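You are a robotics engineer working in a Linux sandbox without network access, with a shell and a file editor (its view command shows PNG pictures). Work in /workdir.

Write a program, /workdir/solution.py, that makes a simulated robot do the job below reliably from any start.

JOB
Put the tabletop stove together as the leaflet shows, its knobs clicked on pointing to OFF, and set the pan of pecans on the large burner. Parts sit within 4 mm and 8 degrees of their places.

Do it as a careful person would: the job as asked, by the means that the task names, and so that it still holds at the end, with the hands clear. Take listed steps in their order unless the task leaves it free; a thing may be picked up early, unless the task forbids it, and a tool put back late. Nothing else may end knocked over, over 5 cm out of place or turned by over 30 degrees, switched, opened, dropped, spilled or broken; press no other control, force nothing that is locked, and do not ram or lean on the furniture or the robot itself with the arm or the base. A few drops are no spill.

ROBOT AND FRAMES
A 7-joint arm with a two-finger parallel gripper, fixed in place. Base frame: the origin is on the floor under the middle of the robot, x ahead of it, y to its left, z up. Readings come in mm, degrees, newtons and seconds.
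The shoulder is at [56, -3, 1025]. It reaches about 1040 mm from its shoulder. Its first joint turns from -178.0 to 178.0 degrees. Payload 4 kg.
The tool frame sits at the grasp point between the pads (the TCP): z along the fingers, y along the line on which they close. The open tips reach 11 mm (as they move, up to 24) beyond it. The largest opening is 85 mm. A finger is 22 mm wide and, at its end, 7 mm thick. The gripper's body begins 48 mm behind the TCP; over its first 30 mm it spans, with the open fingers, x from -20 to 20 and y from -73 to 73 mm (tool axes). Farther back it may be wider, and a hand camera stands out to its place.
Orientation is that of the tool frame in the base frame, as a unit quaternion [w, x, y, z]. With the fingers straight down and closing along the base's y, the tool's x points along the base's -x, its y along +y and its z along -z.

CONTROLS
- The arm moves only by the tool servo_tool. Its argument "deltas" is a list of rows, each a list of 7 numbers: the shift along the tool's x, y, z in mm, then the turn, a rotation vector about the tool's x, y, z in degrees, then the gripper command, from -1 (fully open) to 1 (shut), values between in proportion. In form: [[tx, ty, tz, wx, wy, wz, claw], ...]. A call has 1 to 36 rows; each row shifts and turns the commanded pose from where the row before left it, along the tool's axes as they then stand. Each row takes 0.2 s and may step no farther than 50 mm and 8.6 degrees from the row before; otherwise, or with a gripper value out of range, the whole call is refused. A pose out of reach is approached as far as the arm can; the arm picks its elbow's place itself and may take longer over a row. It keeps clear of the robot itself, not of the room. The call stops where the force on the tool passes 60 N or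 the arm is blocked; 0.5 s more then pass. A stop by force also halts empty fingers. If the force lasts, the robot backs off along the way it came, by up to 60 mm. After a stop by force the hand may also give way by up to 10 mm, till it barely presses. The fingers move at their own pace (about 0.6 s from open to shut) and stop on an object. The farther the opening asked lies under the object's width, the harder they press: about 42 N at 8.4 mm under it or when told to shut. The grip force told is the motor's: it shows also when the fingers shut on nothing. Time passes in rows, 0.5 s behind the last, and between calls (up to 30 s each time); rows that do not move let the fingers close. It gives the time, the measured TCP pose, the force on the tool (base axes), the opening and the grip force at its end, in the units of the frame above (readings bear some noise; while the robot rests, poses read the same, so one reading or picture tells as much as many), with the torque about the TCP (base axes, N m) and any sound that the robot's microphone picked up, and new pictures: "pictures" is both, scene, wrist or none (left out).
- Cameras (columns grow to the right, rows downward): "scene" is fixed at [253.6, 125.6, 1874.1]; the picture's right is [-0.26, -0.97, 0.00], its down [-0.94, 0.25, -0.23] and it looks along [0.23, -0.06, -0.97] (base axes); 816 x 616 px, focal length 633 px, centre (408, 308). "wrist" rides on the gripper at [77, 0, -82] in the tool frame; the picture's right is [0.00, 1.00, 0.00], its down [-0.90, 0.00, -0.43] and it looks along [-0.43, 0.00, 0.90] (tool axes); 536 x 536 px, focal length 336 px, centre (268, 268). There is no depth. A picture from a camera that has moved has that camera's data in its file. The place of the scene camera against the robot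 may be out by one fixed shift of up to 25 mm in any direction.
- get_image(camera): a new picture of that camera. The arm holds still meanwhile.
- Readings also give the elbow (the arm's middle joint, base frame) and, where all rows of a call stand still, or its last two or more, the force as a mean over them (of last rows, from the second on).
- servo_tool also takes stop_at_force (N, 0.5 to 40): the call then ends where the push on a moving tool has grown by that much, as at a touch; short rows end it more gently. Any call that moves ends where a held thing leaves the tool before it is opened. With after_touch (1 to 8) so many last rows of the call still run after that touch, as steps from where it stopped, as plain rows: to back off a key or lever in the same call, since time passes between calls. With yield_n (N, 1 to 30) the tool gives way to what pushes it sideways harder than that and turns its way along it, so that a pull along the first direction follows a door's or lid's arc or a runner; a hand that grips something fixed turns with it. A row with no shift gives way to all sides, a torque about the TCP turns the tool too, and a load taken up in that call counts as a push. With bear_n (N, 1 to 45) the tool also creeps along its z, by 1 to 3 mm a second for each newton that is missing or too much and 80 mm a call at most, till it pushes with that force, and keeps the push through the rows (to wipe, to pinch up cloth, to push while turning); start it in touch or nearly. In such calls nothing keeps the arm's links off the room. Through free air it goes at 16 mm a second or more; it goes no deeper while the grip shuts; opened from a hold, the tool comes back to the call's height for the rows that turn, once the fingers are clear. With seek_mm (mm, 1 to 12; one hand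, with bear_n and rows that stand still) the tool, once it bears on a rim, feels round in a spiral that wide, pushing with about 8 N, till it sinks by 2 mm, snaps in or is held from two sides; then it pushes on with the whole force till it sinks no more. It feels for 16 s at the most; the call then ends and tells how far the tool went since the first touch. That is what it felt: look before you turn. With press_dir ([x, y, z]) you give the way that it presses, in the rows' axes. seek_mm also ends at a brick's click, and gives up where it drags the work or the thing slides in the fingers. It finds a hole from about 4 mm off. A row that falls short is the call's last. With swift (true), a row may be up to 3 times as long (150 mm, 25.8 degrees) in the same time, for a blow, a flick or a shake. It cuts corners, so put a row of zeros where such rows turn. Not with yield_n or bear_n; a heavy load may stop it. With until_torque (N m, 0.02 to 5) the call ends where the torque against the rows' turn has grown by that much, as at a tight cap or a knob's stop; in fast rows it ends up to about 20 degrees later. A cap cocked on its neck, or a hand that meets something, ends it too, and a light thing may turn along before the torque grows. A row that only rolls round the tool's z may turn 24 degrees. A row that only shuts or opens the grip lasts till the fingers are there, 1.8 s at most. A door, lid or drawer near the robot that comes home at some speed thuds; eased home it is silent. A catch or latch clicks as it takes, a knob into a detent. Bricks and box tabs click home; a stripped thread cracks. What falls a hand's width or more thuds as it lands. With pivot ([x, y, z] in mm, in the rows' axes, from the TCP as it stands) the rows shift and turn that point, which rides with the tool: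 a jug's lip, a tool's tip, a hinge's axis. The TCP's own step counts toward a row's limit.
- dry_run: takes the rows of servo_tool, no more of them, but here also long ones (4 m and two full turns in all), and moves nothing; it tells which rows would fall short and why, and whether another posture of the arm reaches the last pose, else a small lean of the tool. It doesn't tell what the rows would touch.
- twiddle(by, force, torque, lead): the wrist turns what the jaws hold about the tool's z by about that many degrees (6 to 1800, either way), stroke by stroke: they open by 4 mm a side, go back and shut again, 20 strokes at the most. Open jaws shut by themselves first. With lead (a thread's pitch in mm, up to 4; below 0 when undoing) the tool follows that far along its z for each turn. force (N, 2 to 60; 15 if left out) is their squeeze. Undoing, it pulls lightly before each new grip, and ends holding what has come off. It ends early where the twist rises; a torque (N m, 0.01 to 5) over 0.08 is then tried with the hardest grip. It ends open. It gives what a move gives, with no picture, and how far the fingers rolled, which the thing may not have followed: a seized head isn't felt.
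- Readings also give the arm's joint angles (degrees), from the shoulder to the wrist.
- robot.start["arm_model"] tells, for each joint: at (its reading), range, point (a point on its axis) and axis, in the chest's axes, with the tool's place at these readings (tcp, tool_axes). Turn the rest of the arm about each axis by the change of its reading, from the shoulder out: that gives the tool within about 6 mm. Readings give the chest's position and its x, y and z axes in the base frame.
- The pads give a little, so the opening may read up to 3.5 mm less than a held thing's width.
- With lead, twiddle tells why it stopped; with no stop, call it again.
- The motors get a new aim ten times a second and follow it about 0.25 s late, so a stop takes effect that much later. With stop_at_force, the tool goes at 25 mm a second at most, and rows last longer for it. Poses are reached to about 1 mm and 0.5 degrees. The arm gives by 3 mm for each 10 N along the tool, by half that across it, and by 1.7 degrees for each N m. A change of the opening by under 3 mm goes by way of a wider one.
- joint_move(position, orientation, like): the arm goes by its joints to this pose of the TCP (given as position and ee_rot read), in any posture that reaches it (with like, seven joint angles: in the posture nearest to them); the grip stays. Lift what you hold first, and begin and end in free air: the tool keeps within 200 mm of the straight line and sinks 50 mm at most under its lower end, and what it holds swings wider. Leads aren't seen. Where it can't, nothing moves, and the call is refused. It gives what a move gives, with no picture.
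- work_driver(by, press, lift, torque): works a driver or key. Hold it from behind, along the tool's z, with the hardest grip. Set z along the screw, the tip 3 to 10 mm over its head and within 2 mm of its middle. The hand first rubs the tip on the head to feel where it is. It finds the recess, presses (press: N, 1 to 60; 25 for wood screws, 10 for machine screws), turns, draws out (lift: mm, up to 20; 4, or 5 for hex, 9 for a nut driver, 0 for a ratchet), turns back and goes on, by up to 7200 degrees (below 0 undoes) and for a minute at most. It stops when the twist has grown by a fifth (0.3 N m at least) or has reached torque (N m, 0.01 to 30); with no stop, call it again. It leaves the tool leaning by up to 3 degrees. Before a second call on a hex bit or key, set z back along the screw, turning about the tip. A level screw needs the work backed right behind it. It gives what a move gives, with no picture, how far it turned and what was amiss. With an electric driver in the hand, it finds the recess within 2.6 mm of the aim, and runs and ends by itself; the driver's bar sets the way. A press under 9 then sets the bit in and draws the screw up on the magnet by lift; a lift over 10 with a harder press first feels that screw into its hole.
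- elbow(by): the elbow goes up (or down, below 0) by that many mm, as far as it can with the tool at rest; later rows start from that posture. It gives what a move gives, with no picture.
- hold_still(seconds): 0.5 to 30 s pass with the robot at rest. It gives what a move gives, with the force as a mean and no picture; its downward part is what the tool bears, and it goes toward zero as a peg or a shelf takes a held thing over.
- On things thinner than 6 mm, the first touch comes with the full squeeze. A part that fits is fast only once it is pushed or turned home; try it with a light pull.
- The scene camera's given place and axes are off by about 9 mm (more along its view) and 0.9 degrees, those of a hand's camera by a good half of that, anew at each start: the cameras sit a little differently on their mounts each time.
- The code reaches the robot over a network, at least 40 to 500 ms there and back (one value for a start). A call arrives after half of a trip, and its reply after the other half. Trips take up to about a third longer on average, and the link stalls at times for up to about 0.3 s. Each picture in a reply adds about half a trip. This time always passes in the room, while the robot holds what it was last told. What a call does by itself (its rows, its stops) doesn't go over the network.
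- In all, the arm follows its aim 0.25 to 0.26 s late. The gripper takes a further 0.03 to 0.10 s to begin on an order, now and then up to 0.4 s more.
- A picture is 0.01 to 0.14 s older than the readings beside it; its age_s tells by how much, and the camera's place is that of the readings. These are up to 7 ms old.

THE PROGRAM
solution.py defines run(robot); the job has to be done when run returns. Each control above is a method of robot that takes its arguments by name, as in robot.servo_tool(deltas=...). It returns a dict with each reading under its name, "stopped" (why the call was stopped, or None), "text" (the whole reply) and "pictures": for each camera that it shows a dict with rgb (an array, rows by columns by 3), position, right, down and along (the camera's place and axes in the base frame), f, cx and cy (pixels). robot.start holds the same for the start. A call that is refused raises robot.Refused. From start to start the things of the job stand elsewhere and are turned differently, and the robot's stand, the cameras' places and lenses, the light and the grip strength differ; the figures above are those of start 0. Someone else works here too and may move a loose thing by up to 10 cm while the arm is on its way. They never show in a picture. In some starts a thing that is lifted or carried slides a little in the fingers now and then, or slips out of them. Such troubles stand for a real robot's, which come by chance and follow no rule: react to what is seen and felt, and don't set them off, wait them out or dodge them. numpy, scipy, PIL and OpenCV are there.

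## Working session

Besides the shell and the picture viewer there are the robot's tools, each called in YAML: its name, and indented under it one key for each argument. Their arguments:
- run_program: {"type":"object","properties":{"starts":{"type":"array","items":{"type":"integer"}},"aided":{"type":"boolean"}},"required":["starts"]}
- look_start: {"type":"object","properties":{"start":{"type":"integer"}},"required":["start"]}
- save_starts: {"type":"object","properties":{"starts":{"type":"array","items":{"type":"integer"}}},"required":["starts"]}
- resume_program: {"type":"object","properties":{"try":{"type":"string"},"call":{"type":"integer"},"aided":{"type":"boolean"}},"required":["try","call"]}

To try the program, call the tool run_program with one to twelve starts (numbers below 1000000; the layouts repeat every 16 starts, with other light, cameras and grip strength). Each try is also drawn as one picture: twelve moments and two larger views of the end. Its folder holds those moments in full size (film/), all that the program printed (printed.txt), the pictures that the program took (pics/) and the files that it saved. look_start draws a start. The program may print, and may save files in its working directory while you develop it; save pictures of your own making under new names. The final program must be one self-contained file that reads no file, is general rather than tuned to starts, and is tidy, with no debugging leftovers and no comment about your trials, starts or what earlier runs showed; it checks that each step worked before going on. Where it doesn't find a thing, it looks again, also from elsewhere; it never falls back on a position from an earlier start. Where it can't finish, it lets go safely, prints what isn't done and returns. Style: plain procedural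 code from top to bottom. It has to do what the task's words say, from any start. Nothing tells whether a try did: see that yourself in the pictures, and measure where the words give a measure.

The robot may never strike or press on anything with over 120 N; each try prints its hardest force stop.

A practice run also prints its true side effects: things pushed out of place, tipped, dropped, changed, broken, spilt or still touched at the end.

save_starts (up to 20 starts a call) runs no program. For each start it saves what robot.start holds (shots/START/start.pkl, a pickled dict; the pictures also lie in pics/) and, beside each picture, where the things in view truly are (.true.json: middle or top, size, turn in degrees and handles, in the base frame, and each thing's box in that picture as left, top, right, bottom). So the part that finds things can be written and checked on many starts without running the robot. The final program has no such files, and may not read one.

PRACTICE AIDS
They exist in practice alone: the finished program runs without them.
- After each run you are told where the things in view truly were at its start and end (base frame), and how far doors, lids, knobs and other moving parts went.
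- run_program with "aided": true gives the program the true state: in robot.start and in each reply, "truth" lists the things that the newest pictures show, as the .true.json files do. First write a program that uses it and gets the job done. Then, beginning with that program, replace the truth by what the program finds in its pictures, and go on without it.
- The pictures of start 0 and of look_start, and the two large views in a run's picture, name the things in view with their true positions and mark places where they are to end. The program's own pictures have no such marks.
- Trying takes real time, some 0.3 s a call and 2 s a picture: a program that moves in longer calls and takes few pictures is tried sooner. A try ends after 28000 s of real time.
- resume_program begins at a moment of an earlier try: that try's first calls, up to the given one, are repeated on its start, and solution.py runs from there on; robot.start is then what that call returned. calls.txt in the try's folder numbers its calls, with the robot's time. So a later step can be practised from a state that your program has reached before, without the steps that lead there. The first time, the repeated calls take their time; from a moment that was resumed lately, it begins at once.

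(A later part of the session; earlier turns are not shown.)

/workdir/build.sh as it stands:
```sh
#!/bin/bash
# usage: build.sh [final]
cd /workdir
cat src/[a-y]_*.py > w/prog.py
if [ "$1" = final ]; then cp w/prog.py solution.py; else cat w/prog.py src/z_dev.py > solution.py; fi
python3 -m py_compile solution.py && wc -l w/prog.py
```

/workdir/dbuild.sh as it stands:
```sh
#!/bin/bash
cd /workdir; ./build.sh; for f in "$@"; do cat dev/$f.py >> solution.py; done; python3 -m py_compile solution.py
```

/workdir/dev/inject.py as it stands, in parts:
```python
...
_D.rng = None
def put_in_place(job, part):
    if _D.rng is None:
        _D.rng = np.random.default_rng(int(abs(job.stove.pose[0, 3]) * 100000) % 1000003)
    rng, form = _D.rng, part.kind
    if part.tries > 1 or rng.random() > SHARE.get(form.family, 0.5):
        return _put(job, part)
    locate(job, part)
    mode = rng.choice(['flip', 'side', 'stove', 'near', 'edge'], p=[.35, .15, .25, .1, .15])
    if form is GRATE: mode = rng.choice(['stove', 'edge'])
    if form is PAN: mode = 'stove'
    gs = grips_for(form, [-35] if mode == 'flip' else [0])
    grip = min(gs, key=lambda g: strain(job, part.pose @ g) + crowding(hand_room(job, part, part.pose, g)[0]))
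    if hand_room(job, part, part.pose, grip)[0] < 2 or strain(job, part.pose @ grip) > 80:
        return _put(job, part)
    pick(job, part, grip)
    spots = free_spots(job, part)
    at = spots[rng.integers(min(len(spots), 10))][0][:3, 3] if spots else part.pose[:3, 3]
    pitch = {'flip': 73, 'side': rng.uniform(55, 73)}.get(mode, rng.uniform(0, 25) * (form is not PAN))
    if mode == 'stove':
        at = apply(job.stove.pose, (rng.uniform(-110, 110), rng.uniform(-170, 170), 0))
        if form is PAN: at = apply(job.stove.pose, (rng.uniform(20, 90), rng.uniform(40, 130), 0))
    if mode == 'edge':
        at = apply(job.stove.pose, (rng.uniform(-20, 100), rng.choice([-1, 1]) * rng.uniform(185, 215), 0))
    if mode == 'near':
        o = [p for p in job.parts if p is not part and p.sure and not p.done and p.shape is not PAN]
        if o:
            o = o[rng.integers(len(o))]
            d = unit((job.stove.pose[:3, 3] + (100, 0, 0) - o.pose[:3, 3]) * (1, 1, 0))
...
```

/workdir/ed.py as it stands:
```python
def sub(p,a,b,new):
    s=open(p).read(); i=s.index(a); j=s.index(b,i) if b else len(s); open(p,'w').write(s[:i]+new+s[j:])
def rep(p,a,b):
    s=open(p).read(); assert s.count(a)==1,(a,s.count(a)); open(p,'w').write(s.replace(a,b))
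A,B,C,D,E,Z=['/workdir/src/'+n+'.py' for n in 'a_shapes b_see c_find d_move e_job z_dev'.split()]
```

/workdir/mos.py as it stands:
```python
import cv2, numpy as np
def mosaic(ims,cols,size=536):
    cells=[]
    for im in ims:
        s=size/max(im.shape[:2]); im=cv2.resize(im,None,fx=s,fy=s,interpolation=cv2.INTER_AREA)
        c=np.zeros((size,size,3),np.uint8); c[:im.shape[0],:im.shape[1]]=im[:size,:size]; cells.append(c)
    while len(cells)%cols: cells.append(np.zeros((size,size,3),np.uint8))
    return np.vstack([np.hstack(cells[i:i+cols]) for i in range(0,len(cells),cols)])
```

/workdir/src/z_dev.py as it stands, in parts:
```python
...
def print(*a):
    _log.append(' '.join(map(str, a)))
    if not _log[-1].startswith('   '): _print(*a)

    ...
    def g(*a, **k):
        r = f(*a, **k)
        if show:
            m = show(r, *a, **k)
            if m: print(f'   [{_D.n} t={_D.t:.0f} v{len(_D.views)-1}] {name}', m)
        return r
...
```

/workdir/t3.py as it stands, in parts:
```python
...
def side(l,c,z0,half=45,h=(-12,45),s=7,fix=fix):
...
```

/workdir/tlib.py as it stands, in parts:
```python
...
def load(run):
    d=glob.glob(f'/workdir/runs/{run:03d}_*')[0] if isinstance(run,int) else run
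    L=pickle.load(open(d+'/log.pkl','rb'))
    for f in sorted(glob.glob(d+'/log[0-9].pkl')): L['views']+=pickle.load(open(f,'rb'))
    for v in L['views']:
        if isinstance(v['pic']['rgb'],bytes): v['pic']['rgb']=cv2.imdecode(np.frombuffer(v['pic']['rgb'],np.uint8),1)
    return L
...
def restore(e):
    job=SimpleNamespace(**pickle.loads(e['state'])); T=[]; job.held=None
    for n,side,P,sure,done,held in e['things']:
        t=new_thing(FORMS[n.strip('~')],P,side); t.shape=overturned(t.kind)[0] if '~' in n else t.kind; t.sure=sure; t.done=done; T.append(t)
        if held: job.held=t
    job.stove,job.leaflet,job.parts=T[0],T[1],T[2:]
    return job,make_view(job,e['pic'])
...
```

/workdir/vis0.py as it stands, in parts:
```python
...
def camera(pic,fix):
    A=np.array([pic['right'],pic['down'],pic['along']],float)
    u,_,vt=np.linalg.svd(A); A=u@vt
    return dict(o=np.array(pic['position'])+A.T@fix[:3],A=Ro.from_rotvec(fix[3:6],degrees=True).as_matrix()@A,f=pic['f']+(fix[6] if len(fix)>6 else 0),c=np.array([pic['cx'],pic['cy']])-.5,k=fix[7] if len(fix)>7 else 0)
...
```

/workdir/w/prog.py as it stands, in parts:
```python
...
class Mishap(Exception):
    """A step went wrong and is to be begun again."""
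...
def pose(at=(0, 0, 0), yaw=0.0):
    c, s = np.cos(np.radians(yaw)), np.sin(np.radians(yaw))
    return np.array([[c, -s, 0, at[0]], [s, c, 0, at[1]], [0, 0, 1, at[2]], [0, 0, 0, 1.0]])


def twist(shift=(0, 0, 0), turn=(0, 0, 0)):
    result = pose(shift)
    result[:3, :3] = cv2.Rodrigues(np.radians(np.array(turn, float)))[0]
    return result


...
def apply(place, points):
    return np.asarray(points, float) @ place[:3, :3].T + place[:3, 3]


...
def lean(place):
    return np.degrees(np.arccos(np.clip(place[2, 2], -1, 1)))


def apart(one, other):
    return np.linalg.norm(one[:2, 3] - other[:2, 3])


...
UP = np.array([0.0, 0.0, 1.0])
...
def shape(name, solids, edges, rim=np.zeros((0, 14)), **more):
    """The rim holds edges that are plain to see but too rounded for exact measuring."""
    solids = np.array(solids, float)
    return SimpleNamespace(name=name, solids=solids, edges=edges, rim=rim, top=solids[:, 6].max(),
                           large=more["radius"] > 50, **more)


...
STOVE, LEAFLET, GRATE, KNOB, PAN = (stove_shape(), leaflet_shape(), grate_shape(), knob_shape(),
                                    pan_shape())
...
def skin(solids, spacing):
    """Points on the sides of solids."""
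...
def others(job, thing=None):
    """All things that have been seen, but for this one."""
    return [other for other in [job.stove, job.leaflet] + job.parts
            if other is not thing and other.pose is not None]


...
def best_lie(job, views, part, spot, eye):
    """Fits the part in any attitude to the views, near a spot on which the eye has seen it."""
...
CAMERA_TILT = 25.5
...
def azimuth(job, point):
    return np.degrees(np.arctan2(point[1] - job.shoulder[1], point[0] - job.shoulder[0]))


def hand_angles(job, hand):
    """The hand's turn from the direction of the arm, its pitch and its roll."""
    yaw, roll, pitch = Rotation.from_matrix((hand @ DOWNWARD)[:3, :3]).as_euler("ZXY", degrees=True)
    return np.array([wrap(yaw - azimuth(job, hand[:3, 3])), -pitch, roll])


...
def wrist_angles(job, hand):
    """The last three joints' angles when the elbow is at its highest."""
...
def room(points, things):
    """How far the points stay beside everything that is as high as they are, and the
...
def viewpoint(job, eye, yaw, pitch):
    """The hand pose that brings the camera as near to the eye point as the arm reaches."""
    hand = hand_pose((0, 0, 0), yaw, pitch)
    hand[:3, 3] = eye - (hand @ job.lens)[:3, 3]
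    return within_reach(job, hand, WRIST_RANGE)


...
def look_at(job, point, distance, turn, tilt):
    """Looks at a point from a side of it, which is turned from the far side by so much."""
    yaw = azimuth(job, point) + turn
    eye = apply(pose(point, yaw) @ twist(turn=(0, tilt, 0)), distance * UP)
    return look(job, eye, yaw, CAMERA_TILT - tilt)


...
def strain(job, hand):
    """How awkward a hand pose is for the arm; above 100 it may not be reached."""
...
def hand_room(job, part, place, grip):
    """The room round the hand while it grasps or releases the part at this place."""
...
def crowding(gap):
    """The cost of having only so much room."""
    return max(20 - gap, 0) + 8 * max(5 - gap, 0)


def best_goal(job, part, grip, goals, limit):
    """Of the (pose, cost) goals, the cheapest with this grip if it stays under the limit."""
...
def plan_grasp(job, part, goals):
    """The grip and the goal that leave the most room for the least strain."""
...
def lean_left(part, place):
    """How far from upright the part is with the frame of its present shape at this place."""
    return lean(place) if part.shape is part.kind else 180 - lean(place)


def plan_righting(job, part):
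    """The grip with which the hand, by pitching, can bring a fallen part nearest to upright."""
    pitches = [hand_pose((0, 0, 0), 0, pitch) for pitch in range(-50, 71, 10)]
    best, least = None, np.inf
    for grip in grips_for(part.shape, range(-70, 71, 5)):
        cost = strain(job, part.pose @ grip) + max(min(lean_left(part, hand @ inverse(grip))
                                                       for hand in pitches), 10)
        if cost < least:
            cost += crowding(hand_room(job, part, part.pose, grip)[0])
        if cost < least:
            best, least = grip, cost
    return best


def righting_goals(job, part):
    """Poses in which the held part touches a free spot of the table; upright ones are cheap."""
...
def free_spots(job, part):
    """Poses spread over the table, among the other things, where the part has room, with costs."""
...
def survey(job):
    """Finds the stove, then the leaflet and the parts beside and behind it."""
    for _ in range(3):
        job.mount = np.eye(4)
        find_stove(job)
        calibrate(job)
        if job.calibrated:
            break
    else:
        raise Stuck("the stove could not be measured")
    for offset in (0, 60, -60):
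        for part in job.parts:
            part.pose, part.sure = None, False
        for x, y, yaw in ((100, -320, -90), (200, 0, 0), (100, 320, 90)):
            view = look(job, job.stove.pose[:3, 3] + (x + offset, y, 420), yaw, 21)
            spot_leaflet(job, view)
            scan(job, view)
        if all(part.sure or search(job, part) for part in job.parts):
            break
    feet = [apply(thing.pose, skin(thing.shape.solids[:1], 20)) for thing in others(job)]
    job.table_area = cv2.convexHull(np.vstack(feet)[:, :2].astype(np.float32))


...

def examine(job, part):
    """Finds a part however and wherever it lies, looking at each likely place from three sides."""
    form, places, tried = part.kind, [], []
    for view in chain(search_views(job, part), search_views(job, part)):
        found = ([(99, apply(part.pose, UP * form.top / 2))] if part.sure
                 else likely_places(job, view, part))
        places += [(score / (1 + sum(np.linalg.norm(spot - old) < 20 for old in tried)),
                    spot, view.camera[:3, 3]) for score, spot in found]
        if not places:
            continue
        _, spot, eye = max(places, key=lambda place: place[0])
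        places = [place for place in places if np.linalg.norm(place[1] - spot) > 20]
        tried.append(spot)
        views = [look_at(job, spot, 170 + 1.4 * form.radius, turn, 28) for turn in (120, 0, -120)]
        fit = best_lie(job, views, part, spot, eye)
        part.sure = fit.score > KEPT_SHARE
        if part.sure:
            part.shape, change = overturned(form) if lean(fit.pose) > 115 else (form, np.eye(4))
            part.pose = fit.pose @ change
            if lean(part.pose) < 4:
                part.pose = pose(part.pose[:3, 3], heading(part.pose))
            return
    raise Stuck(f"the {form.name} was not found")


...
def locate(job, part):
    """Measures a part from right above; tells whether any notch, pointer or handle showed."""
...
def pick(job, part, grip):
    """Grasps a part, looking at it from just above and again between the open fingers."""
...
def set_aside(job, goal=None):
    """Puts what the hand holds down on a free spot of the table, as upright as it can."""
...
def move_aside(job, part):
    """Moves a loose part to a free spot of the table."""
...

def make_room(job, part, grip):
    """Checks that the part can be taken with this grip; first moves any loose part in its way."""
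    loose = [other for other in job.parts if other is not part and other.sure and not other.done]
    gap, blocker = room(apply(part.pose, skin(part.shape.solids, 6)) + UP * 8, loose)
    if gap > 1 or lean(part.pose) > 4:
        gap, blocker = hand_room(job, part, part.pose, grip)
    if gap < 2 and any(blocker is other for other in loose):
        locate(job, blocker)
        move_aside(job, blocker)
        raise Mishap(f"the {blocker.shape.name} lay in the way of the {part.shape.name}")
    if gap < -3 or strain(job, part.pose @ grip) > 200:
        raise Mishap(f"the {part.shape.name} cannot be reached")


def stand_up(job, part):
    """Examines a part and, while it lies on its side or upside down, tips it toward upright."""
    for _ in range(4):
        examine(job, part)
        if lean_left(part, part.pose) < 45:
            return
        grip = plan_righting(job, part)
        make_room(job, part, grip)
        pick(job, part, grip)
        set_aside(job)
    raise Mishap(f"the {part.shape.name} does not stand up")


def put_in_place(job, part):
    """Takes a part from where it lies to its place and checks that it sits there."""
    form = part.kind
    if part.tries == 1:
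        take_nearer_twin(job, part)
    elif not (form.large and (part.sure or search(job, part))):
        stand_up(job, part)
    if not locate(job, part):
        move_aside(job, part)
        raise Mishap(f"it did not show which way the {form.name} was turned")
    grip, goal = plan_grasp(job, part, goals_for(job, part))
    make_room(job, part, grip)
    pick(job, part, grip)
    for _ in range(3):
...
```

View /workdir/w/o.png

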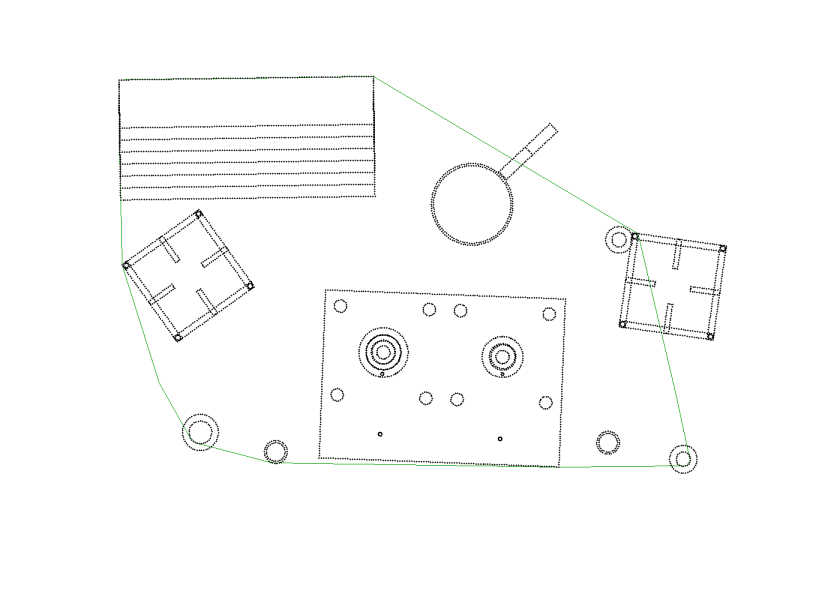

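```bash
cd /workdir; cat > e1.py <<'EOF'
from ed import *
rep(E,'''    feet = [apply(thing.pose, skin(thing.shape.solids[:1], 20)) for thing in others(job)]
    job.table_area = cv2.convexHull(np.vstack(feet)[:, :2].astype(np.float32))
''','''    points = np.vstack([apply(thing.pose, skin(thing.shape.solids, 20)) for thing in others(job)])
    job.table_area = cv2.convexHull(points[points[:, 2] < job.table + 40, :2].astype(np.float32))
''')
rep(E,'''def examine(job, part):
''','''def look_round(job, spot, distance):
    """Views of a spot from three sides; of one that is far out, from the near side."""
    sides = ((120, 28), (0, 28), (-120, 28))
    if np.hypot(*(spot - job.shoulder)[:2]) > 710:
        sides = ((38, -28), (0, -5), (-38, -28))
    return [look_at(job, spot, distance, turn, tilt) for turn, tilt in sides]


def examine(job, part):
''')
rep(E,'''        views = [look_at(job, spot, 170 + 1.4 * form.radius, turn, 28) for turn in (120, 0, -120)]
        fit = best_lie(job, views, part, spot, eye)
''','''        fit = best_lie(job, look_round(job, spot, 170 + 1.4 * form.radius), part, spot, eye)
''')
rep(D,"range(-70, 71, 5)):","range(-100, 101, 5)):")
rep(D,"    return max(20 - gap, 0) + 8 * max(5 - gap, 0)\n","    return max(20 - gap, 0) + 8 * max(5 - gap, 0) + 30 * max(-gap, 0)\n")
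EOF
python e1.py; ./build.sh; cat >> tlib.py <<'EOF'
def newarea(job,e):
    j,_=restore(e); points=np.vstack([apply(t.pose,skin(t.shape.solids,20)) for t in others(j)])
    job.table_area=cv2.convexHull(points[points[:,2]<j.table+40,:2].astype(np.float32))
EOF
cat > t_g2.py <<'EOF'
from tlib import *
L=load('runs/033_start407')['views']; job,v=restore(L[38]); newarea(job,L[9]); g=job.parts[6]
S=free_spots(job,g); print(len(S),[(s[:2,3].round(),round(c)) for s,c in S]); p=plan_grasp(job,g,S); print(p is None or hand_room(job,g,g.pose,p[0])[0])
L=load('runs/033_start403')['views']; R=[restore(L[i]) for i in (69,70,71)]; job=R[0][0]; k=[p for p in job.parts if not p.done][0]
f=best_lie(job,[r[1] for r in R],k,np.array([469.8,-405.7,752.6]),restore(L[68])[1].camera[:3,3]); k.pose=f.pose; k.sure=True
t=time.time(); g=plan_righting(job,k); print(time.time()-t,hand_angles(job,k.pose@g),hand_room(job,k,k.pose,g)[0],strain(job,k.pose@g))
job.held=k; job.grip=g; newarea(job,L[9]); goal,c=best_goal(job,k,g,righting_goals(job,k),250); print(goal[:3,3],lean(goal),c,hand_angles(job,goal@g))
for r in sorted(glob.glob('runs/028_*')+glob.glob('runs/029_*'))[:16]:
    L=load(r)['views']; job,v=restore(L[9]); newarea(job,L[9])
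    print(r[5:],[sum(apart(s,p.pose)>25 for s,c in free_spots(job,p)) for p in (job.parts[6],job.parts[7],job.parts[10])],flush=True)
for d in (650,710,720,800,880,950):
    spot=job.shoulder*(1,1,0)+(d,0,752); out=[]
    for turn,tilt in ((120,28),(0,28),(38,-28),(0,-5)):
        yaw=azimuth(job,spot)+turn; eye=apply(pose(spot,yaw)@twist(turn=(0,tilt,0)),200*UP); h=viewpoint(job,eye,yaw,CAMERA_TILT-tilt)
        out.append(f'{np.linalg.norm((h@job.lens)[:3,3]-eye):.0f}/{strain(job,h):.0f} {wrist_angles(job,h).round()}')
    print(d,out)
EOF
python t_g2.py
```

```text
1658 w/prog.py
2 [(array([ 533., -391.]), 20), (array([ 473., -391.]), 28)]
100.0
1.3250019550323486 [ 73.88 -10.1    8.92] 11.524959502936724 6.260102960549947
[ 487.96 -442.68  745.17] 13.999999999999948 37.7275082203296 [66.58 66.    0.  ]
028_start240 [np.int64(0), np.int64(2), np.int64(24)]
028_start241 [np.int64(1), np.int64(4), np.int64(22)]
028_start242 [np.int64(2), np.int64(3), np.int64(23)]
028_start243 [np.int64(2), np.int64(4), np.int64(20)]
028_start244 [np.int64(0), np.int64(7), np.int64(11)]
028_start245 [np.int64(4), np.int64(2), np.int64(24)]
028_start246 [np.int64(3), np.int64(2), np.int64(17)]
028_start247 [np.int64(4), np.int64(1), np.int64(18)]
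029_start248 [np.int64(7), np.int64(5), np.int64(24)]
029_start249 [np.int64(2), np.int64(1), np.int64(24)]
029_start250 [np.int64(2), np.int64(1), np.int64(14)]
029_start251 [np.int64(3), np.int64(3), np.int64(24)]
029_start252 [np.int64(2), np.int64(1), np.int64(21)]
029_start253 [np.int64(2), np.int64(1), np.int64(11)]
029_start254 [np.int64(0), np.int64(2), np.int64(18)]
029_start255 [np.int64(1), np.int64(2), np.int64(23)]
650 ['0/4 [  -2.   69. -117.]', '0/119 [-0. 80. -0.]', '0/36 [  97.   47. -152.]', '0/18 [ 0.  7. -0.]']
710 ['5/271 [  -2.   81. -118.]', '45/268 [-0. 85. -0.]', '0/30 [  92.   45. -141.]', '0/14 [ 0. 15. -0.]']
720 ['15/271 [  -2.   81. -118.]', '55/268 [-0. 85. -0.]', '0/29 [  91.   45. -139.]', '0/14 [ 0. 16. -0.]']
800 ['95/271 [  -2.   81. -118.]', '135/268 [-0. 85. -0.]', '0/19 [  82.   44. -122.]', '0/9 [ 0. 27. -0.]']
880 ['175/271 [  -2.   81. -118.]', '215/268 [-0. 85. -0.]', '0/17 [  69.   45. -103.]', '0/14 [ 0. 42. -0.]']
950 ['245/271 [  -2.   81. -118.]', '285/268 [-0. 85. -0.]', '19/61 [ 59.  49. -87.]', '51/204 [ 0. 48. -0.]']
```

```bash
cd /workdir; python - <<'EOF'
from ed import *
rep(E,"    if gap > 1 or lean(part.pose) > 4:","    if gap > -3 or lean(part.pose) > 4:")
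EOF
./dbuild.sh injknob
```

```text
1658 w/prog.py
```

run_program:
  starts: [403,405,407,409,410,411]
  aided: true

```text
start 403: the program ran to its end; ended at 1021 s after 366 calls; force stops 0; side effects: none; picture: runs/034_start403/film.png
truly, at the start (base frame, mm): tabletop stove middle [516.0, -132.0, 787.0], turned -90.0 degrees; large burner base middle [437.0, 147.0, 753.0], turned -42.0 degrees; large flame ring middle [508.0, 327.0, 749.0], turned -137.0 degrees; large burner cap middle [406.0, 288.0, 747.0], turned -30.0 degrees; burner grate middle [712.0, 234.0, 769.0], turned 77.0 degrees; small burner base middle [488.0, -397.0, 753.0], turned -79.0 degrees; small flame ring middle [434.0, -543.0, 749.0], turned 115.0 degrees; small burner cap middle [510.0, -487.0, 747.0], turned -103.0 degrees; burner grate middle [684.0, -493.0, 769.0], turned 149.0 degrees; pecan pan middle [838.0, -240.0, 781.0], turned 28.0 degrees; stove knob middle [567.0, 131.0, 752.0], turned -170.0 degrees; stove knob middle [404.0, -409.0, 752.0], turned -55.0 degrees
truly, at the end (base frame, mm): tabletop stove middle [516.0, -131.0, 787.0], turned -90.0 degrees; burner grate middle [556.0, -31.0, 835.0], turned 0.0 degrees; small burner base middle [556.0, -232.0, 819.0], turned -89.0 degrees; small flame ring middle [555.0, -231.0, 835.0], turned 160.0 degrees; small burner cap middle [555.0, -231.0, 845.0], turned -88.0 degrees; burner grate middle [556.0, -232.0, 835.0], turned -180.0 degrees; pecan pan middle [585.0, 18.0, 905.0], turned 59.0 degrees; stove knob middle [419.0, -232.0, 821.0], turned -90.0 degrees; stove knob middle [418.0, -32.0, 821.0], turned -90.0 degrees
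DROP flip small burner base v 18 pitch 73 at [ 728. -157.  740.] [([716.0, -93.0, 753.0], 180)]
Again: dropped.
DROP near knob v 75 pitch 14 at [572. 108. 740.] [([567.0, 131.0, 752.0], 0), ([580.0, 86.0, 752.0], 180)]
Again: dropped.
DROP flip knob v 96 pitch 73 at [507. 222. 740.] [([527.0, 186.0, 752.0], 0), ([418.0, -32.0, 821.0], 0)]
Again: dropped.
The stove is together and the pan stands on the large burner.
calls 366 views 114 sim time 1020.6 cpu 157

start 405: the program ran to its end; ended at 1176 s after 436 calls; force stops 0; side effects: none; picture: runs/034_start405/film.png
truly, at the start (base frame, mm): tabletop stove middle [464.0, -125.0, 787.0], turned -89.0 degrees; large burner base middle [464.0, 145.0, 753.0], turned 81.0 degrees; large flame ring middle [371.0, 295.0, 749.0], turned 178.0 degrees; large burner cap middle [475.0, 298.0, 747.0], turned -41.0 degrees; burner grate middle [647.0, 240.0, 769.0], turned 69.0 degrees; small burner base middle [424.0, -418.0, 753.0], turned -82.0 degrees; small flame ring middle [439.0, -511.0, 749.0], turned 43.0 degrees; small burner cap middle [538.0, -473.0, 747.0], turned -135.0 degrees; burner grate middle [714.0, -483.0, 769.0], turned -79.0 degrees; pecan pan middle [787.0, -176.0, 781.0], turned 17.0 degrees; stove knob middle [377.0, 130.0, 752.0], turned -93.0 degrees; stove knob middle [344.0, -560.0, 752.0], turned 172.0 degrees
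truly, at the end (base frame, mm): tabletop stove middle [464.0, -125.0, 787.0], turned -89.0 degrees; burner grate middle [504.0, -24.0, 835.0], turned 91.0 degrees; small burner base middle [505.0, -225.0, 819.0], turned -90.0 degrees; small flame ring middle [505.0, -224.0, 835.0], turned 112.0 degrees; small burner cap middle [505.0, -224.0, 845.0], turned -119.0 degrees; burner grate middle [506.0, -224.0, 835.0], turned 0.0 degrees; pecan pan middle [530.0, 26.0, 905.0], turned 62.0 degrees; stove knob middle [368.0, -226.0, 821.0], turned -89.0 degrees; stove knob middle [366.0, -26.0, 821.0], turned -89.0 degrees
Again: the large burner base has slipped out of the fingers.
Again: the small burner base is not between the fingers.
DROP flip large flame ring v 41 pitch 73 at [552. 325. 740.] [([570.0, 321.0, 749.0], 0)]
Again: dropped.
Again: the grate lay in the way of the large flame ring.
DROP side small flame ring v 65 pitch 62 at [ 589. -541.  740.] [([602.0, -532.0, 749.0], 0)]
Again: dropped.
Again: the large burner cap is not between the fingers.
DROP flip knob v 113 pitch 73 at [ 404. -440.  740.] [([377.0, 130.0, 752.0], 0), ([447.0, -426.0, 752.0], 0)]
Again: dropped.
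DROP flip knob v 128 pitch 73 at [617. 251. 740.] [([649.0, 221.0, 752.0], 0), ([366.0, -26.0, 821.0], 0)]
Again: dropped.
The stove is together and the pan stands on the large burner.
calls 436 views 146 sim time 1175.4 cpu 202

start 407: the program ran to its end; ended at 1011 s after 337 calls; force stops 0; side effects: none; picture: runs/034_start407/film.png
truly, at the start (base frame, mm): tabletop stove middle [469.0, -37.0, 787.0], turned -92.0 degrees; large burner base middle [447.0, 246.0, 753.0], turned -2.0 degrees; large flame ring middle [471.0, 419.0, 749.0], turned -139.0 degrees; large burner cap middle [379.0, 366.0, 747.0], turned -102.0 degrees; burner grate middle [641.0, 387.0, 769.0], turned -144.0 degrees; small burner base middle [445.0, -302.0, 753.0], turned -94.0 degrees; small flame ring middle [427.0, -419.0, 749.0], turned -12.0 degrees; small burner cap middle [335.0, -439.0, 747.0], turned -15.0 degrees; burner grate middle [623.0, -421.0, 769.0], turned 172.0 degrees; pecan pan middle [799.0, -128.0, 781.0], turned -47.0 degrees; stove knob middle [346.0, 241.0, 752.0], turned 28.0 degrees; stove knob middle [362.0, -312.0, 752.0], turned 45.0 degrees
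truly, at the end (base frame, mm): tabletop stove middle [469.0, -37.0, 787.0], turned -92.0 degrees; large burner base middle [513.0, 61.0, 819.0], turned -91.0 degrees; large flame ring middle [513.0, 62.0, 835.0], turned -171.0 degrees; large burner cap middle [513.0, 62.0, 845.0], turned -149.0 degrees; burner grate middle [513.0, 62.0, 835.0], turned -92.0 degrees; small burner base middle [506.0, -137.0, 819.0], turned -92.0 degrees; small flame ring middle [506.0, -138.0, 835.0], turned 100.0 degrees; small burner cap middle [506.0, -139.0, 845.0], turned 28.0 degrees; burner grate middle [505.0, -138.0, 835.0], turned -92.0 degrees; pecan pan middle [799.0, -128.0, 781.0], turned -47.0 degrees; stove knob middle [346.0, 241.0, 752.0], turned 28.0 degrees; stove knob middle [468.0, -93.0, 825.0], turned 51.0 degrees
DROP side small flame ring v 30 pitch 60 at [ 427. -449.  741.] [([435.0, -440.0, 749.0], 0)]
Again: dropped.
DROP stove knob v 69 pitch 25 at [497. -76. 807.] [([346.0, 241.0, 752.0], 0), ([468.0, -93.0, 825.0], 90)]
Again: dropped.
Again: the knob cannot be reached.
Again: the knob cannot be reached.
Again: the knob cannot be reached.
Again: the knob cannot be reached.
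Again: the knob cannot be reached.
Again: the knob cannot be reached.
Again: the knob cannot be reached.
Again: the knob cannot be reached.
Again: the knob cannot be reached.
Again: the knob cannot be reached.
Again: the knob cannot be reached.
Stopped: the knob could not be put in its place.
Not in place: knob, knob, pan
calls 337 views 126 sim time 1010.4 cpu 219

start 409: the program ran to its end; ended at 1634 s after 513 calls; force stops 0; side effects: stove knob large on the floor; picture: runs/034_start409/film.png
truly, at the start (base frame, mm): tabletop stove middle [427.0, -82.0, 787.0], turned -88.0 degrees; large burner base middle [434.0, 218.0, 753.0], turned -87.0 degrees; large flame ring middle [456.0, 364.0, 749.0], turned -180.0 degrees; large burner cap middle [368.0, 323.0, 747.0], turned 155.0 degrees; burner grate middle [612.0, 353.0, 769.0], turned -159.0 degrees; small burner base middle [447.0, -365.0, 753.0], turned 170.0 degrees; small flame ring middle [452.0, -489.0, 749.0], turned 157.0 degrees; small burner cap middle [289.0, -427.0, 747.0], turned 31.0 degrees; burner grate middle [630.0, -443.0, 769.0], turned -107.0 degrees; pecan pan middle [703.0, -148.0, 781.0], turned -98.0 degrees; stove knob middle [286.0, 254.0, 752.0], turned 96.0 degrees; stove knob middle [285.0, -551.0, 752.0], turned 60.0 degrees
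truly, at the end (base frame, mm): tabletop stove middle [427.0, -82.0, 787.0], turned -88.0 degrees; large burner base middle [462.0, 20.0, 819.0], turned -87.0 degrees; large flame ring middle [462.0, 19.0, 835.0], turned -41.0 degrees; large burner cap middle [463.0, 20.0, 845.0], turned 112.0 degrees; burner grate middle [462.0, 20.0, 835.0], turned -177.0 degrees; small burner base middle [471.0, -180.0, 819.0], turned -88.0 degrees; small flame ring middle [470.0, -180.0, 835.0], turned -155.0 degrees; small burner cap middle [471.0, -180.0, 845.0], turned 63.0 degrees; burner grate middle [471.0, -180.0, 835.0], turned 3.0 degrees; pecan pan middle [795.0, -129.0, 781.0], turned -7.0 degrees; stove knob middle [252.0, -223.0, 12.0], turned 157.0 degrees; stove knob middle [325.0, 14.0, 821.0], turned -88.0 degrees
DROP side small burner base v 18 pitch 69 at [ 626. -305.  740.] [([689.0, -273.0, 753.0], 0)]
Again: dropped.
Again: the pan lay in the way of the small burner base.
DROP flip large flame ring v 42 pitch 73 at [515. 214. 740.] [([560.0, 178.0, 749.0], 0)]
Again: dropped.
DROP near knob v 87 pitch 4 at [299. 234. 740.] [([286.0, 254.0, 752.0], 0), ([340.0, 184.0, 752.0], 180)]
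Again: dropped.
DROP edge knob v 114 pitch 2 at [ 534. -274.  806.] [([252.0, -223.0, 12.0], 180), ([325.0, 14.0, 821.0], 0)]
Again: dropped.
Stopped: the knob was not found.
Not in place: knob, pan
calls 513 views 188 sim time 1634.2 cpu 342

start 410: the program ran to its end; ended at 1098 s after 398 calls; force stops 0; side effects: none; picture: runs/034_start410/film.png
truly, at the start (base frame, mm): tabletop stove middle [439.0, -18.0, 787.0], turned -89.0 degrees; large burner base middle [402.0, 256.0, 753.0], turned -99.0 degrees; large flame ring middle [402.0, 373.0, 749.0], turned 70.0 degrees; large burner cap middle [318.0, 401.0, 747.0], turned 90.0 degrees; burner grate middle [569.0, 328.0, 769.0], turned 24.0 degrees; small burner base middle [323.0, -319.0, 753.0], turned -96.0 degrees; small flame ring middle [448.0, -495.0, 749.0], turned -23.0 degrees; small burner cap middle [424.0, -414.0, 747.0], turned 5.0 degrees; burner grate middle [557.0, -364.0, 769.0], turned -89.0 degrees; pecan pan middle [753.0, -105.0, 781.0], turned 52.0 degrees; stove knob middle [308.0, 239.0, 752.0], turned -113.0 degrees; stove knob middle [413.0, -269.0, 752.0], turned -151.0 degrees; stove leaflet middle [798.0, 301.0, 873.0], turned -92.0 degrees
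truly, at the end (base frame, mm): tabletop stove middle [439.0, -18.0, 787.0], turned -89.0 degrees; burner grate middle [478.0, 83.0, 835.0], turned 1.0 degrees; small burner base middle [480.0, -117.0, 819.0], turned -89.0 degrees; small flame ring middle [479.0, -117.0, 835.0], turned 38.0 degrees; small burner cap middle [480.0, -117.0, 845.0], turned 5.0 degrees; burner grate middle [480.0, -117.0, 835.0], turned -89.0 degrees; pecan pan middle [507.0, 132.0, 905.0], turned 60.0 degrees; stove knob middle [343.0, -119.0, 821.0], turned -89.0 degrees; stove knob middle [340.0, 81.0, 821.0], turned -90.0 degrees
DROP near large flame ring v 24 pitch 15 at [325. 218. 741.] [([302.0, 224.0, 749.0], 0)]
Again: dropped.
DROP flip large burner cap v 45 pitch 73 at [648. 461. 741.] [([605.0, 479.0, 747.0], 180)]
Again: dropped.
Again: the large burner cap is not between the fingers.
DROP flip knob v 91 pitch 73 at [682.  -0. 741.] [([306.0, 273.0, 752.0], 0), ([689.0, 34.0, 752.0], 0)]
Again: dropped.
DROP edge knob v 106 pitch 24 at [ 490. -206.  807.] [([521.0, -271.0, 752.0], 0), ([340.0, 81.0, 821.0], 0)]
Again: dropped.
The stove is together and the pan stands on the large burner.
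calls 398 views 124 sim time 1097.1 cpu 151

start 411: the program ran to its end; ended at 886 s after 348 calls; force stops 0; side effects: none; picture: runs/034_start411/film.png
truly, at the start (base frame, mm): tabletop stove middle [425.0, -17.0, 787.0], turned -89.0 degrees; large burner base middle [413.0, 278.0, 753.0], turned -116.0 degrees; large flame ring middle [382.0, 416.0, 749.0], turned -26.0 degrees; large burner cap middle [286.0, 391.0, 747.0], turned 176.0 degrees; burner grate middle [591.0, 406.0, 769.0], turned 67.0 degrees; small burner base middle [346.0, -335.0, 753.0], turned 97.0 degrees; small flame ring middle [476.0, -447.0, 749.0], turned -46.0 degrees; small burner cap middle [522.0, -298.0, 747.0], turned -116.0 degrees; burner grate middle [686.0, -388.0, 769.0], turned -83.0 degrees; pecan pan middle [704.0, -137.0, 781.0], turned -69.0 degrees; stove knob middle [305.0, 270.0, 752.0], turned -113.0 degrees; stove knob middle [367.0, -454.0, 752.0], turned -54.0 degrees
truly, at the end (base frame, mm): tabletop stove middle [425.0, -17.0, 787.0], turned -89.0 degrees; burner grate middle [463.0, 84.0, 835.0], turned 1.0 degrees; small burner base middle [468.0, -116.0, 819.0], turned -89.0 degrees; small flame ring middle [468.0, -116.0, 835.0], turned -22.0 degrees; small burner cap middle [468.0, -116.0, 845.0], turned -84.0 degrees; burner grate middle [467.0, -117.0, 835.0], turned -89.0 degrees; pecan pan middle [491.0, 134.0, 905.0], turned 61.0 degrees; stove knob middle [330.0, -119.0, 821.0], turned -89.0 degrees; stove knob middle [326.0, 81.0, 821.0], turned -87.0 degrees
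DROP side small flame ring v 30 pitch 63 at [ 805. -177.  740.] [([804.0, -206.0, 749.0], 0)]
Again: dropped.
Again: the pan lay in the way of the small flame ring.
DROP flip knob v 78 pitch 73 at [ 396. -333.  740.] [([305.0, 270.0, 752.0], 0), ([421.0, -304.0, 752.0], 0)]
Again: dropped.
DROP near knob v 93 pitch 3 at [334. 331. 740.] [([328.0, 326.0, 752.0], 0), ([326.0, 81.0, 821.0], 0)]
Again: dropped.
The stove is together and the pan stands on the large burner.
calls 348 views 111 sim time 885.4 cpu 125
```

```bash
cd /workdir; python - <<'EOF'
from ed import *
sub(E,'def make_room(','def put_in_place(','''def make_room(job, part, grip):
    """Checks that the part can be taken with this grip; first moves any loose part in its way.
    To get a knob out from between the bars of a grate, that grate is taken off again."""
    loose = [other for other in job.parts if other is not part and other.sure and not other.done]
    cage = [other for other in job.parts if other.done and other.shape is GRATE
            and part.kind is KNOB and apart(other.pose, part.pose) < 115]
    gap, blocker = room(apply(part.pose, skin(part.shape.solids, 6)) + UP * 8, loose + cage)
    if gap > -3 or lean(part.pose) > 4:
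        gap, blocker = hand_room(job, part, part.pose, grip)
    if gap < 2 and cage:
        cage[0].done = False
        move_aside(job, cage[0])
        examine(job, part)
        pick_up_fallen(job, part)
        raise Mishap("a knob had fallen into a grate")
    if gap < 2 and any(blocker is other for other in loose):
        locate(job, blocker)
        move_aside(job, blocker)
        raise Mishap(f"the {blocker.shape.name} lay in the way of the {part.shape.name}")
    if gap < -3 or strain(job, part.pose @ grip) > 200:
        raise Mishap(f"the {part.shape.name} cannot be reached")


def pick_up_fallen(job, part):
    """Moves a part to a free spot of the table, tipping it as far toward upright as it can."""
    grip = plan_righting(job, part)
    make_room(job, part, grip)
    pick(job, part, grip)
    set_aside(job)


def stand_up(job, part):
    """Examines a part and, while it lies on its side or upside down, tips it toward upright."""
    for _ in range(4):
        examine(job, part)
        if lean_left(part, part.pose) < 45:
            return
        pick_up_fallen(job, part)
    raise Mishap(f"the {part.shape.name} does not stand up")


''')
EOF
sed -e "s/^SHARE = .*/SHARE = dict(pan=0.0, grate=0.0, base=0, ring=0, cap=0, knob=1.0)/" -e "s/p=\[.35, .15, .25, .1, .15\]/p=[0, 0, 1, 0, 0]/" -e "s/(rng.uniform(-110, 110), rng.uniform(-170, 170), 0)/(rng.uniform(-30, 100), rng.uniform(-160, 160), 0)/" dev/inject.py > dev/injcage.py; ./dbuild.sh injcage
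```

```text
1672 w/prog.py
```

run_program:
  starts: [412,413,414,415,416,417]
  aided: true

```text
start 412: the program ran to its end; ended at 2677 s after 874 calls; force stops 0; side effects: none; picture: runs/035_start412/film.png
truly, at the start (base frame, mm): tabletop stove middle [416.0, -65.0, 787.0], turned -90.0 degrees; large burner base middle [411.0, 226.0, 753.0], turned -98.0 degrees; large flame ring middle [396.0, 362.0, 749.0], turned 15.0 degrees; large burner cap middle [287.0, 322.0, 747.0], turned 163.0 degrees; burner grate middle [567.0, 305.0, 769.0], turned -174.0 degrees; small burner base middle [408.0, -384.0, 753.0], turned -3.0 degrees; small flame ring middle [380.0, -472.0, 749.0], turned -96.0 degrees; small burner cap middle [332.0, -551.0, 747.0], turned -163.0 degrees; burner grate middle [577.0, -465.0, 769.0], turned 41.0 degrees; pecan pan middle [675.0, -168.0, 781.0], turned 88.0 degrees; stove knob middle [271.0, 191.0, 752.0], turned 84.0 degrees; stove knob middle [300.0, -373.0, 752.0], turned -76.0 degrees
truly, at the end (base frame, mm): tabletop stove middle [416.0, -65.0, 787.0], turned -90.0 degrees; large burner base middle [456.0, 36.0, 819.0], turned -89.0 degrees; large flame ring middle [455.0, 35.0, 835.0], turned 1.0 degrees; large burner cap middle [455.0, 35.0, 845.0], turned 121.0 degrees; burner grate middle [456.0, 35.0, 835.0], turned -180.0 degrees; small burner base middle [457.0, -165.0, 819.0], turned -90.0 degrees; small flame ring middle [457.0, -164.0, 835.0], turned -86.0 degrees; small burner cap middle [457.0, -164.0, 845.0], turned -118.0 degrees; burner grate middle [457.0, -164.0, 835.0], turned 1.0 degrees; pecan pan middle [675.0, -168.0, 781.0], turned 88.0 degrees; stove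 knob middle [498.0, 79.0, 818.0], turned 133.0 degrees
Again: the large burner base has slipped out of the fingers.
Again: the large burner base is not between the fingers.
Again: the large flame ring has slipped out of the fingers.
Again: the small flame ring has slipped out of the fingers.
DROP stove knob v 104 pitch 22 at [465.  86. 806.] [([271.0, 191.0, 752.0], 0), ([498.0, 79.0, 818.0], 180)]
Again: dropped.
Again: the arm has not reached its pose.
Again: the arm has not reached its pose.
Again: the arm has not reached its pose.
Again: the arm has not reached its pose.
Again: the arm has not reached its pose.
Again: the arm has not reached its pose.
Again: the grate has slipped out of the fingers.
Again: the arm has not reached its pose.
Again: the grate has slipped out of the fingers.
Again: the arm has not reached its pose.
Again: the arm has not reached its pose.
Stopped: the knob could not be put in its place.
Not in place: knob, knob, pan
calls 874 views 300 sim time 2676.9 cpu 577

start 413: the program ran to its end; ended at 1508 s after 438 calls; force stops 0; side effects: none; picture: runs/035_start413/film.png
truly, at the start (base frame, mm): tabletop stove middle [580.0, -25.0, 787.0], turned -90.0 degrees; large burner base middle [558.0, 279.0, 753.0], turned -95.0 degrees; large flame ring middle [573.0, 378.0, 749.0], turned -10.0 degrees; large burner cap middle [453.0, 273.0, 747.0], turned -97.0 degrees; burner grate middle [713.0, 298.0, 769.0], turned -82.0 degrees; small burner base middle [596.0, -326.0, 753.0], turned -130.0 degrees; small flame ring middle [552.0, -423.0, 749.0], turned 13.0 degrees; small burner cap middle [451.0, -338.0, 747.0], turned -38.0 degrees; burner grate middle [795.0, -363.0, 769.0], turned 167.0 degrees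; pecan pan middle [898.0, -146.0, 781.0], turned -18.0 degrees; stove knob middle [486.0, 379.0, 752.0], turned -166.0 degrees; stove knob middle [470.0, -267.0, 752.0], turned -77.0 degrees
truly, at the end (base frame, mm): tabletop stove middle [580.0, -25.0, 787.0], turned -90.0 degrees; large burner base middle [619.0, 75.0, 819.0], turned -91.0 degrees; large flame ring middle [619.0, 76.0, 835.0], turned -25.0 degrees; large burner cap middle [619.0, 76.0, 845.0], turned -127.0 degrees; burner grate middle [620.0, 75.0, 835.0], turned 0.0 degrees; small burner base middle [620.0, -124.0, 819.0], turned -90.0 degrees; small flame ring middle [620.0, -125.0, 835.0], turned 45.0 degrees; small burner cap middle [620.0, -126.0, 845.0], turned 7.0 degrees; burner grate middle [619.0, -125.0, 835.0], turned 90.0 degrees; pecan pan middle [898.0, -146.0, 781.0], turned -18.0 degrees; stove knob middle [486.0, 379.0, 752.0], turned -166.0 degrees; stove knob middle [673.0, 96.0, 825.0], turned 2.0 degrees
DROP stove knob v 60 pitch 23 at [660. 130. 806.] [([486.0, 379.0, 752.0], 0), ([673.0, 98.0, 827.0], 81)]
Again: dropped.
Again: the knob cannot be reached.
Again: the knob cannot be reached.
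Stopped: the knob was not found.
Not in place: knob, knob, pan
calls 438 views 168 sim time 1507.7 cpu 281

start 414: the program ran to its end; ended at 2204 s after 740 calls; force stops 0; side effects: none; picture: runs/035_start414/film.png
truly, at the start (base frame, mm): tabletop stove middle [480.0, 25.0, 787.0], turned -90.0 degrees; large burner base middle [438.0, 302.0, 753.0], turned -85.0 degrees; large flame ring middle [461.0, 507.0, 749.0], turned -14.0 degrees; large burner cap middle [327.0, 482.0, 747.0], turned 160.0 degrees; burner grate middle [639.0, 383.0, 769.0], turned 163.0 degrees; small burner base middle [511.0, -267.0, 753.0], turned -177.0 degrees; small flame ring middle [425.0, -414.0, 749.0], turned -3.0 degrees; small burner cap middle [542.0, -463.0, 747.0], turned -100.0 degrees; burner grate middle [675.0, -302.0, 769.0], turned 19.0 degrees; pecan pan middle [743.0, -55.0, 781.0], turned -89.0 degrees; stove knob middle [460.0, 428.0, 752.0], turned -116.0 degrees; stove knob middle [357.0, -426.0, 752.0], turned 15.0 degrees; stove leaflet middle [854.0, 328.0, 873.0], turned -89.0 degrees
truly, at the end (base frame, mm): tabletop stove middle [480.0, 25.0, 787.0], turned -90.0 degrees; large burner base middle [521.0, 125.0, 819.0], turned -90.0 degrees; large flame ring middle [520.0, 125.0, 835.0], turned -44.0 degrees; large burner cap middle [521.0, 124.0, 845.0], turned 114.0 degrees; burner grate middle [520.0, 126.0, 835.0], turned 180.0 degrees; small burner base middle [521.0, -75.0, 819.0], turned -90.0 degrees; small flame ring middle [521.0, -75.0, 835.0], turned 27.0 degrees; small burner cap middle [521.0, -76.0, 845.0], turned -70.0 degrees; burner grate middle [520.0, -75.0, 835.0], turned 0.0 degrees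; pecan pan middle [743.0, -55.0, 781.0], turned -89.0 degrees; stove knob middle [460.0, 428.0, 752.0], turned -116.0 degrees; stove knob middle [471.0, 93.0, 825.0], turned -133.0 degrees
DROP stove knob v 60 pitch 13 at [499.  83. 806.] [([460.0, 428.0, 752.0], 0), ([471.0, 94.0, 825.0], 90)]
Again: dropped.
Again: the knob cannot be reached.
Again: the knob cannot be reached.
Again: the knob cannot be reached.
Again: the knob cannot be reached.
Again: the knob cannot be reached.
Again: the knob cannot be reached.
Again: the knob cannot be reached.
Again: the knob cannot be reached.
Again: the knob cannot be reached.
Again: the knob cannot be reached.
Again: the knob cannot be reached.
Stopped: the knob could not be put in its place.
Not in place: knob, knob, pan
calls 740 views 249 sim time 2203.9 cpu 460

start 415: the program ran to its end; ended at 1325 s after 469 calls; force stops 0; side effects: none; picture: runs/035_start415/film.png
truly, at the start (base frame, mm): tabletop stove middle [425.0, -68.0, 787.0], turned -91.0 degrees; large burner base middle [404.0, 206.0, 753.0], turned -95.0 degrees; large flame ring middle [440.0, 361.0, 749.0], turned 86.0 degrees; large burner cap middle [356.0, 317.0, 747.0], turned 100.0 degrees; burner grate middle [598.0, 309.0, 769.0], turned 45.0 degrees; small burner base middle [314.0, -445.0, 753.0], turned -180.0 degrees; small flame ring middle [520.0, -482.0, 749.0], turned 29.0 degrees; small burner cap middle [431.0, -431.0, 747.0], turned -164.0 degrees; burner grate middle [677.0, -437.0, 769.0], turned 92.0 degrees; pecan pan middle [724.0, -217.0, 781.0], turned 5.0 degrees; stove knob middle [285.0, 208.0, 752.0], turned -71.0 degrees; stove knob middle [530.0, -333.0, 752.0], turned -29.0 degrees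; stove leaflet middle [827.0, 196.0, 873.0], turned -89.0 degrees
truly, at the end (base frame, mm): tabletop stove middle [425.0, -68.0, 787.0], turned -91.0 degrees; burner grate middle [468.0, 32.0, 835.0], turned -1.0 degrees; small burner base middle [463.0, -169.0, 819.0], turned -91.0 degrees; small flame ring middle [462.0, -169.0, 835.0], turned 58.0 degrees; small burner cap middle [463.0, -169.0, 845.0], turned -136.0 degrees; burner grate middle [464.0, -168.0, 835.0], turned -1.0 degrees; pecan pan middle [497.0, 79.0, 905.0], turned 59.0 degrees; stove knob middle [326.0, -165.0, 821.0], turned -91.0 degrees; stove knob middle [331.0, 35.0, 821.0], turned -92.0 degrees
Again: the grate is not between the fingers.
DROP stove knob v 65 pitch 7 at [ 504. -174.  807.] [([285.0, 208.0, 752.0], 0), ([519.0, -210.0, 818.0], 180)]
Again: dropped.
Again: a knob had fallen into a grate.
DROP stove knob v 105 pitch 17 at [407.  13. 807.] [([435.0, -20.0, 818.0], 180), ([331.0, 35.0, 821.0], 0)]
Again: dropped.
Again: a knob had fallen into a grate.
The stove is together and the pan stands on the large burner.
calls 469 views 148 sim time 1324.8 cpu 220

start 416: the program ran to its end; ended at 711 s after 270 calls; force stops 0; side effects: none; picture: runs/035_start416/film.png
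truly, at the start (base frame, mm): tabletop stove middle [514.0, -40.0, 787.0], turned -89.0 degrees; large burner base middle [515.0, 293.0, 753.0], turned 166.0 degrees; large flame ring middle [430.0, 454.0, 749.0], turned -32.0 degrees; large burner cap middle [409.0, 253.0, 747.0], turned -94.0 degrees; burner grate middle [673.0, 329.0, 769.0], turned 9.0 degrees; small burner base middle [527.0, -433.0, 753.0], turned -100.0 degrees; small flame ring middle [389.0, -386.0, 749.0], turned 99.0 degrees; small burner cap middle [625.0, -354.0, 747.0], turned -83.0 degrees; burner grate middle [793.0, -379.0, 769.0], turned -55.0 degrees; pecan pan middle [794.0, -107.0, 781.0], turned 93.0 degrees; stove knob middle [514.0, 430.0, 752.0], turned 18.0 degrees; stove knob middle [472.0, -350.0, 752.0], turned 89.0 degrees
truly, at the end (base frame, mm): tabletop stove middle [514.0, -40.0, 787.0], turned -89.0 degrees; large burner base middle [553.0, 61.0, 819.0], turned -90.0 degrees; large burner cap middle [553.0, 64.0, 846.0], turned -125.0 degrees; burner grate middle [552.0, 98.0, 825.0], turned -89.0 degrees; small burner base middle [555.0, -140.0, 819.0], turned -89.0 degrees; small flame ring middle [555.0, -140.0, 835.0], turned 145.0 degrees; small burner cap middle [556.0, -140.0, 845.0], turned -68.0 degrees; burner grate middle [556.0, -140.0, 835.0], turned -89.0 degrees; pecan pan middle [794.0, -107.0, 781.0], turned 93.0 degrees; stove knob middle [514.0, 430.0, 752.0], turned 18.0 degrees; stove knob middle [578.0, -36.0, 825.0], turned 180.0 degrees
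DROP stove knob v 61 pitch 20 at [580. -31. 807.] [([514.0, 430.0, 752.0], 0), ([578.0, -36.0, 825.0], 90)]
Again: dropped.
Again: the arm has not reached its pose.
Again: the arm has not reached its pose.
Again: the arm has not reached its pose.
Again: the arm has not reached its pose.
Again: the arm has not reached its pose.
Again: the arm has not reached its pose.
Again: the arm has not reached its pose.
Again: the arm has not reached its pose.
Again: the arm has not reached its pose.
Again: the arm has not reached its pose.
Again: the arm has not reached its pose.
Again: the arm has not reached its pose.
Again: the arm has not reached its pose.
Again: the arm has not reached its pose.
Again: the arm has not reached its pose.
Again: the arm has not reached its pose.
Again: the arm has not reached its pose.
Again: the arm has not reached its pose.
Again: the arm has not reached its pose.
Again: the arm has not reached its pose.
Again: the arm has not reached its pose.
Again: the arm has not reached its pose.
Again: the arm has not reached its pose.
Again: the arm has not reached its pose.
Again: the arm has not reached its pose.
Again: the arm has not reached its pose.
Again: the arm has not reached its pose.
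Again: the arm has not reached its pose.
Again: the arm has not reached its pose.
Again: the arm has not reached its pose.
Again: the arm has not reached its pose.
Again: the arm has not reached its pose.
Again: the arm has not reached its pose.
Again: the arm has not reached its pose.
Again: the arm has not reached its pose.
Again: the arm has not reached its pose.
Again: the arm has not reached its pose.
Again: the arm has not reached its pose.
Again: the arm has not reached its pose.
Again: the arm has not reached its pose.
Again: the arm has not reached its pose.
Again: the arm has not reached its pose.
Again: the arm has not reached its pose.
Again: the arm has not reached its pose.
Again: the arm has not reached its pose.
Again: the arm has not reached its pose.
Again: the arm has not reached its pose.
Again: the arm has not reached its pose.
Again: the arm has not reached its pose.
Again: the arm has not reached its pose.
Again: the arm has not reached its pose.
Stopped: too much went wrong.
Not in place: grate, knob, knob, pan
calls 270 views 69 sim time 711.0 cpu 162

start 417: the program ran to its end; ended at 1113 s after 341 calls; force stops 0; side effects: none; picture: runs/035_start417/film.png
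truly, at the start (base frame, mm): tabletop stove middle [513.0, -68.0, 787.0], turned -89.0 degrees; large burner base middle [521.0, 200.0, 753.0], turned -101.0 degrees; large flame ring middle [503.0, 400.0, 749.0], turned 149.0 degrees; large burner cap middle [436.0, 305.0, 747.0], turned -100.0 degrees; burner grate middle [726.0, 252.0, 769.0], turned -78.0 degrees; small burner base middle [448.0, -348.0, 753.0], turned -92.0 degrees; small flame ring middle [403.0, -517.0, 749.0], turned 147.0 degrees; small burner cap middle [538.0, -342.0, 747.0], turned -81.0 degrees; burner grate middle [560.0, -511.0, 769.0], turned 30.0 degrees; pecan pan middle [789.0, -164.0, 781.0], turned -90.0 degrees; stove knob middle [432.0, 219.0, 752.0], turned -172.0 degrees; stove knob middle [611.0, -348.0, 752.0], turned -112.0 degrees
truly, at the end (base frame, mm): tabletop stove middle [513.0, -68.0, 787.0], turned -89.0 degrees; large burner base middle [552.0, 32.0, 819.0], turned -89.0 degrees; large flame ring middle [552.0, 32.0, 835.0], turned 119.0 degrees; large burner cap middle [551.0, 33.0, 845.0], turned -130.0 degrees; burner grate middle [552.0, 33.0, 835.0], turned -179.0 degrees; burner grate middle [555.0, -167.0, 835.0], turned 0.0 degrees; pecan pan middle [789.0, -164.0, 781.0], turned -90.0 degrees; stove knob middle [432.0, 219.0, 752.0], turned -172.0 degrees; stove knob middle [608.0, 34.0, 825.0], turned 92.0 degrees; vanilla pecan jar middle [635.0, -935.0, 761.0], turned -90.0 degrees
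truly, parts that move: red gift box left inner wall turns from 90 (shut) to 0 (open) degrees: 0 at the start, 0 to 0 on the way, 0 at the end
DROP stove knob v 60 pitch 22 at [568.  47. 806.] [([432.0, 219.0, 752.0], 0), ([608.0, 34.0, 825.0], 90)]
Again: dropped.
Stopped: the knob was not found.
Not in place: knob, knob, pan
calls 341 views 134 sim time 1112.9 cpu 223
```

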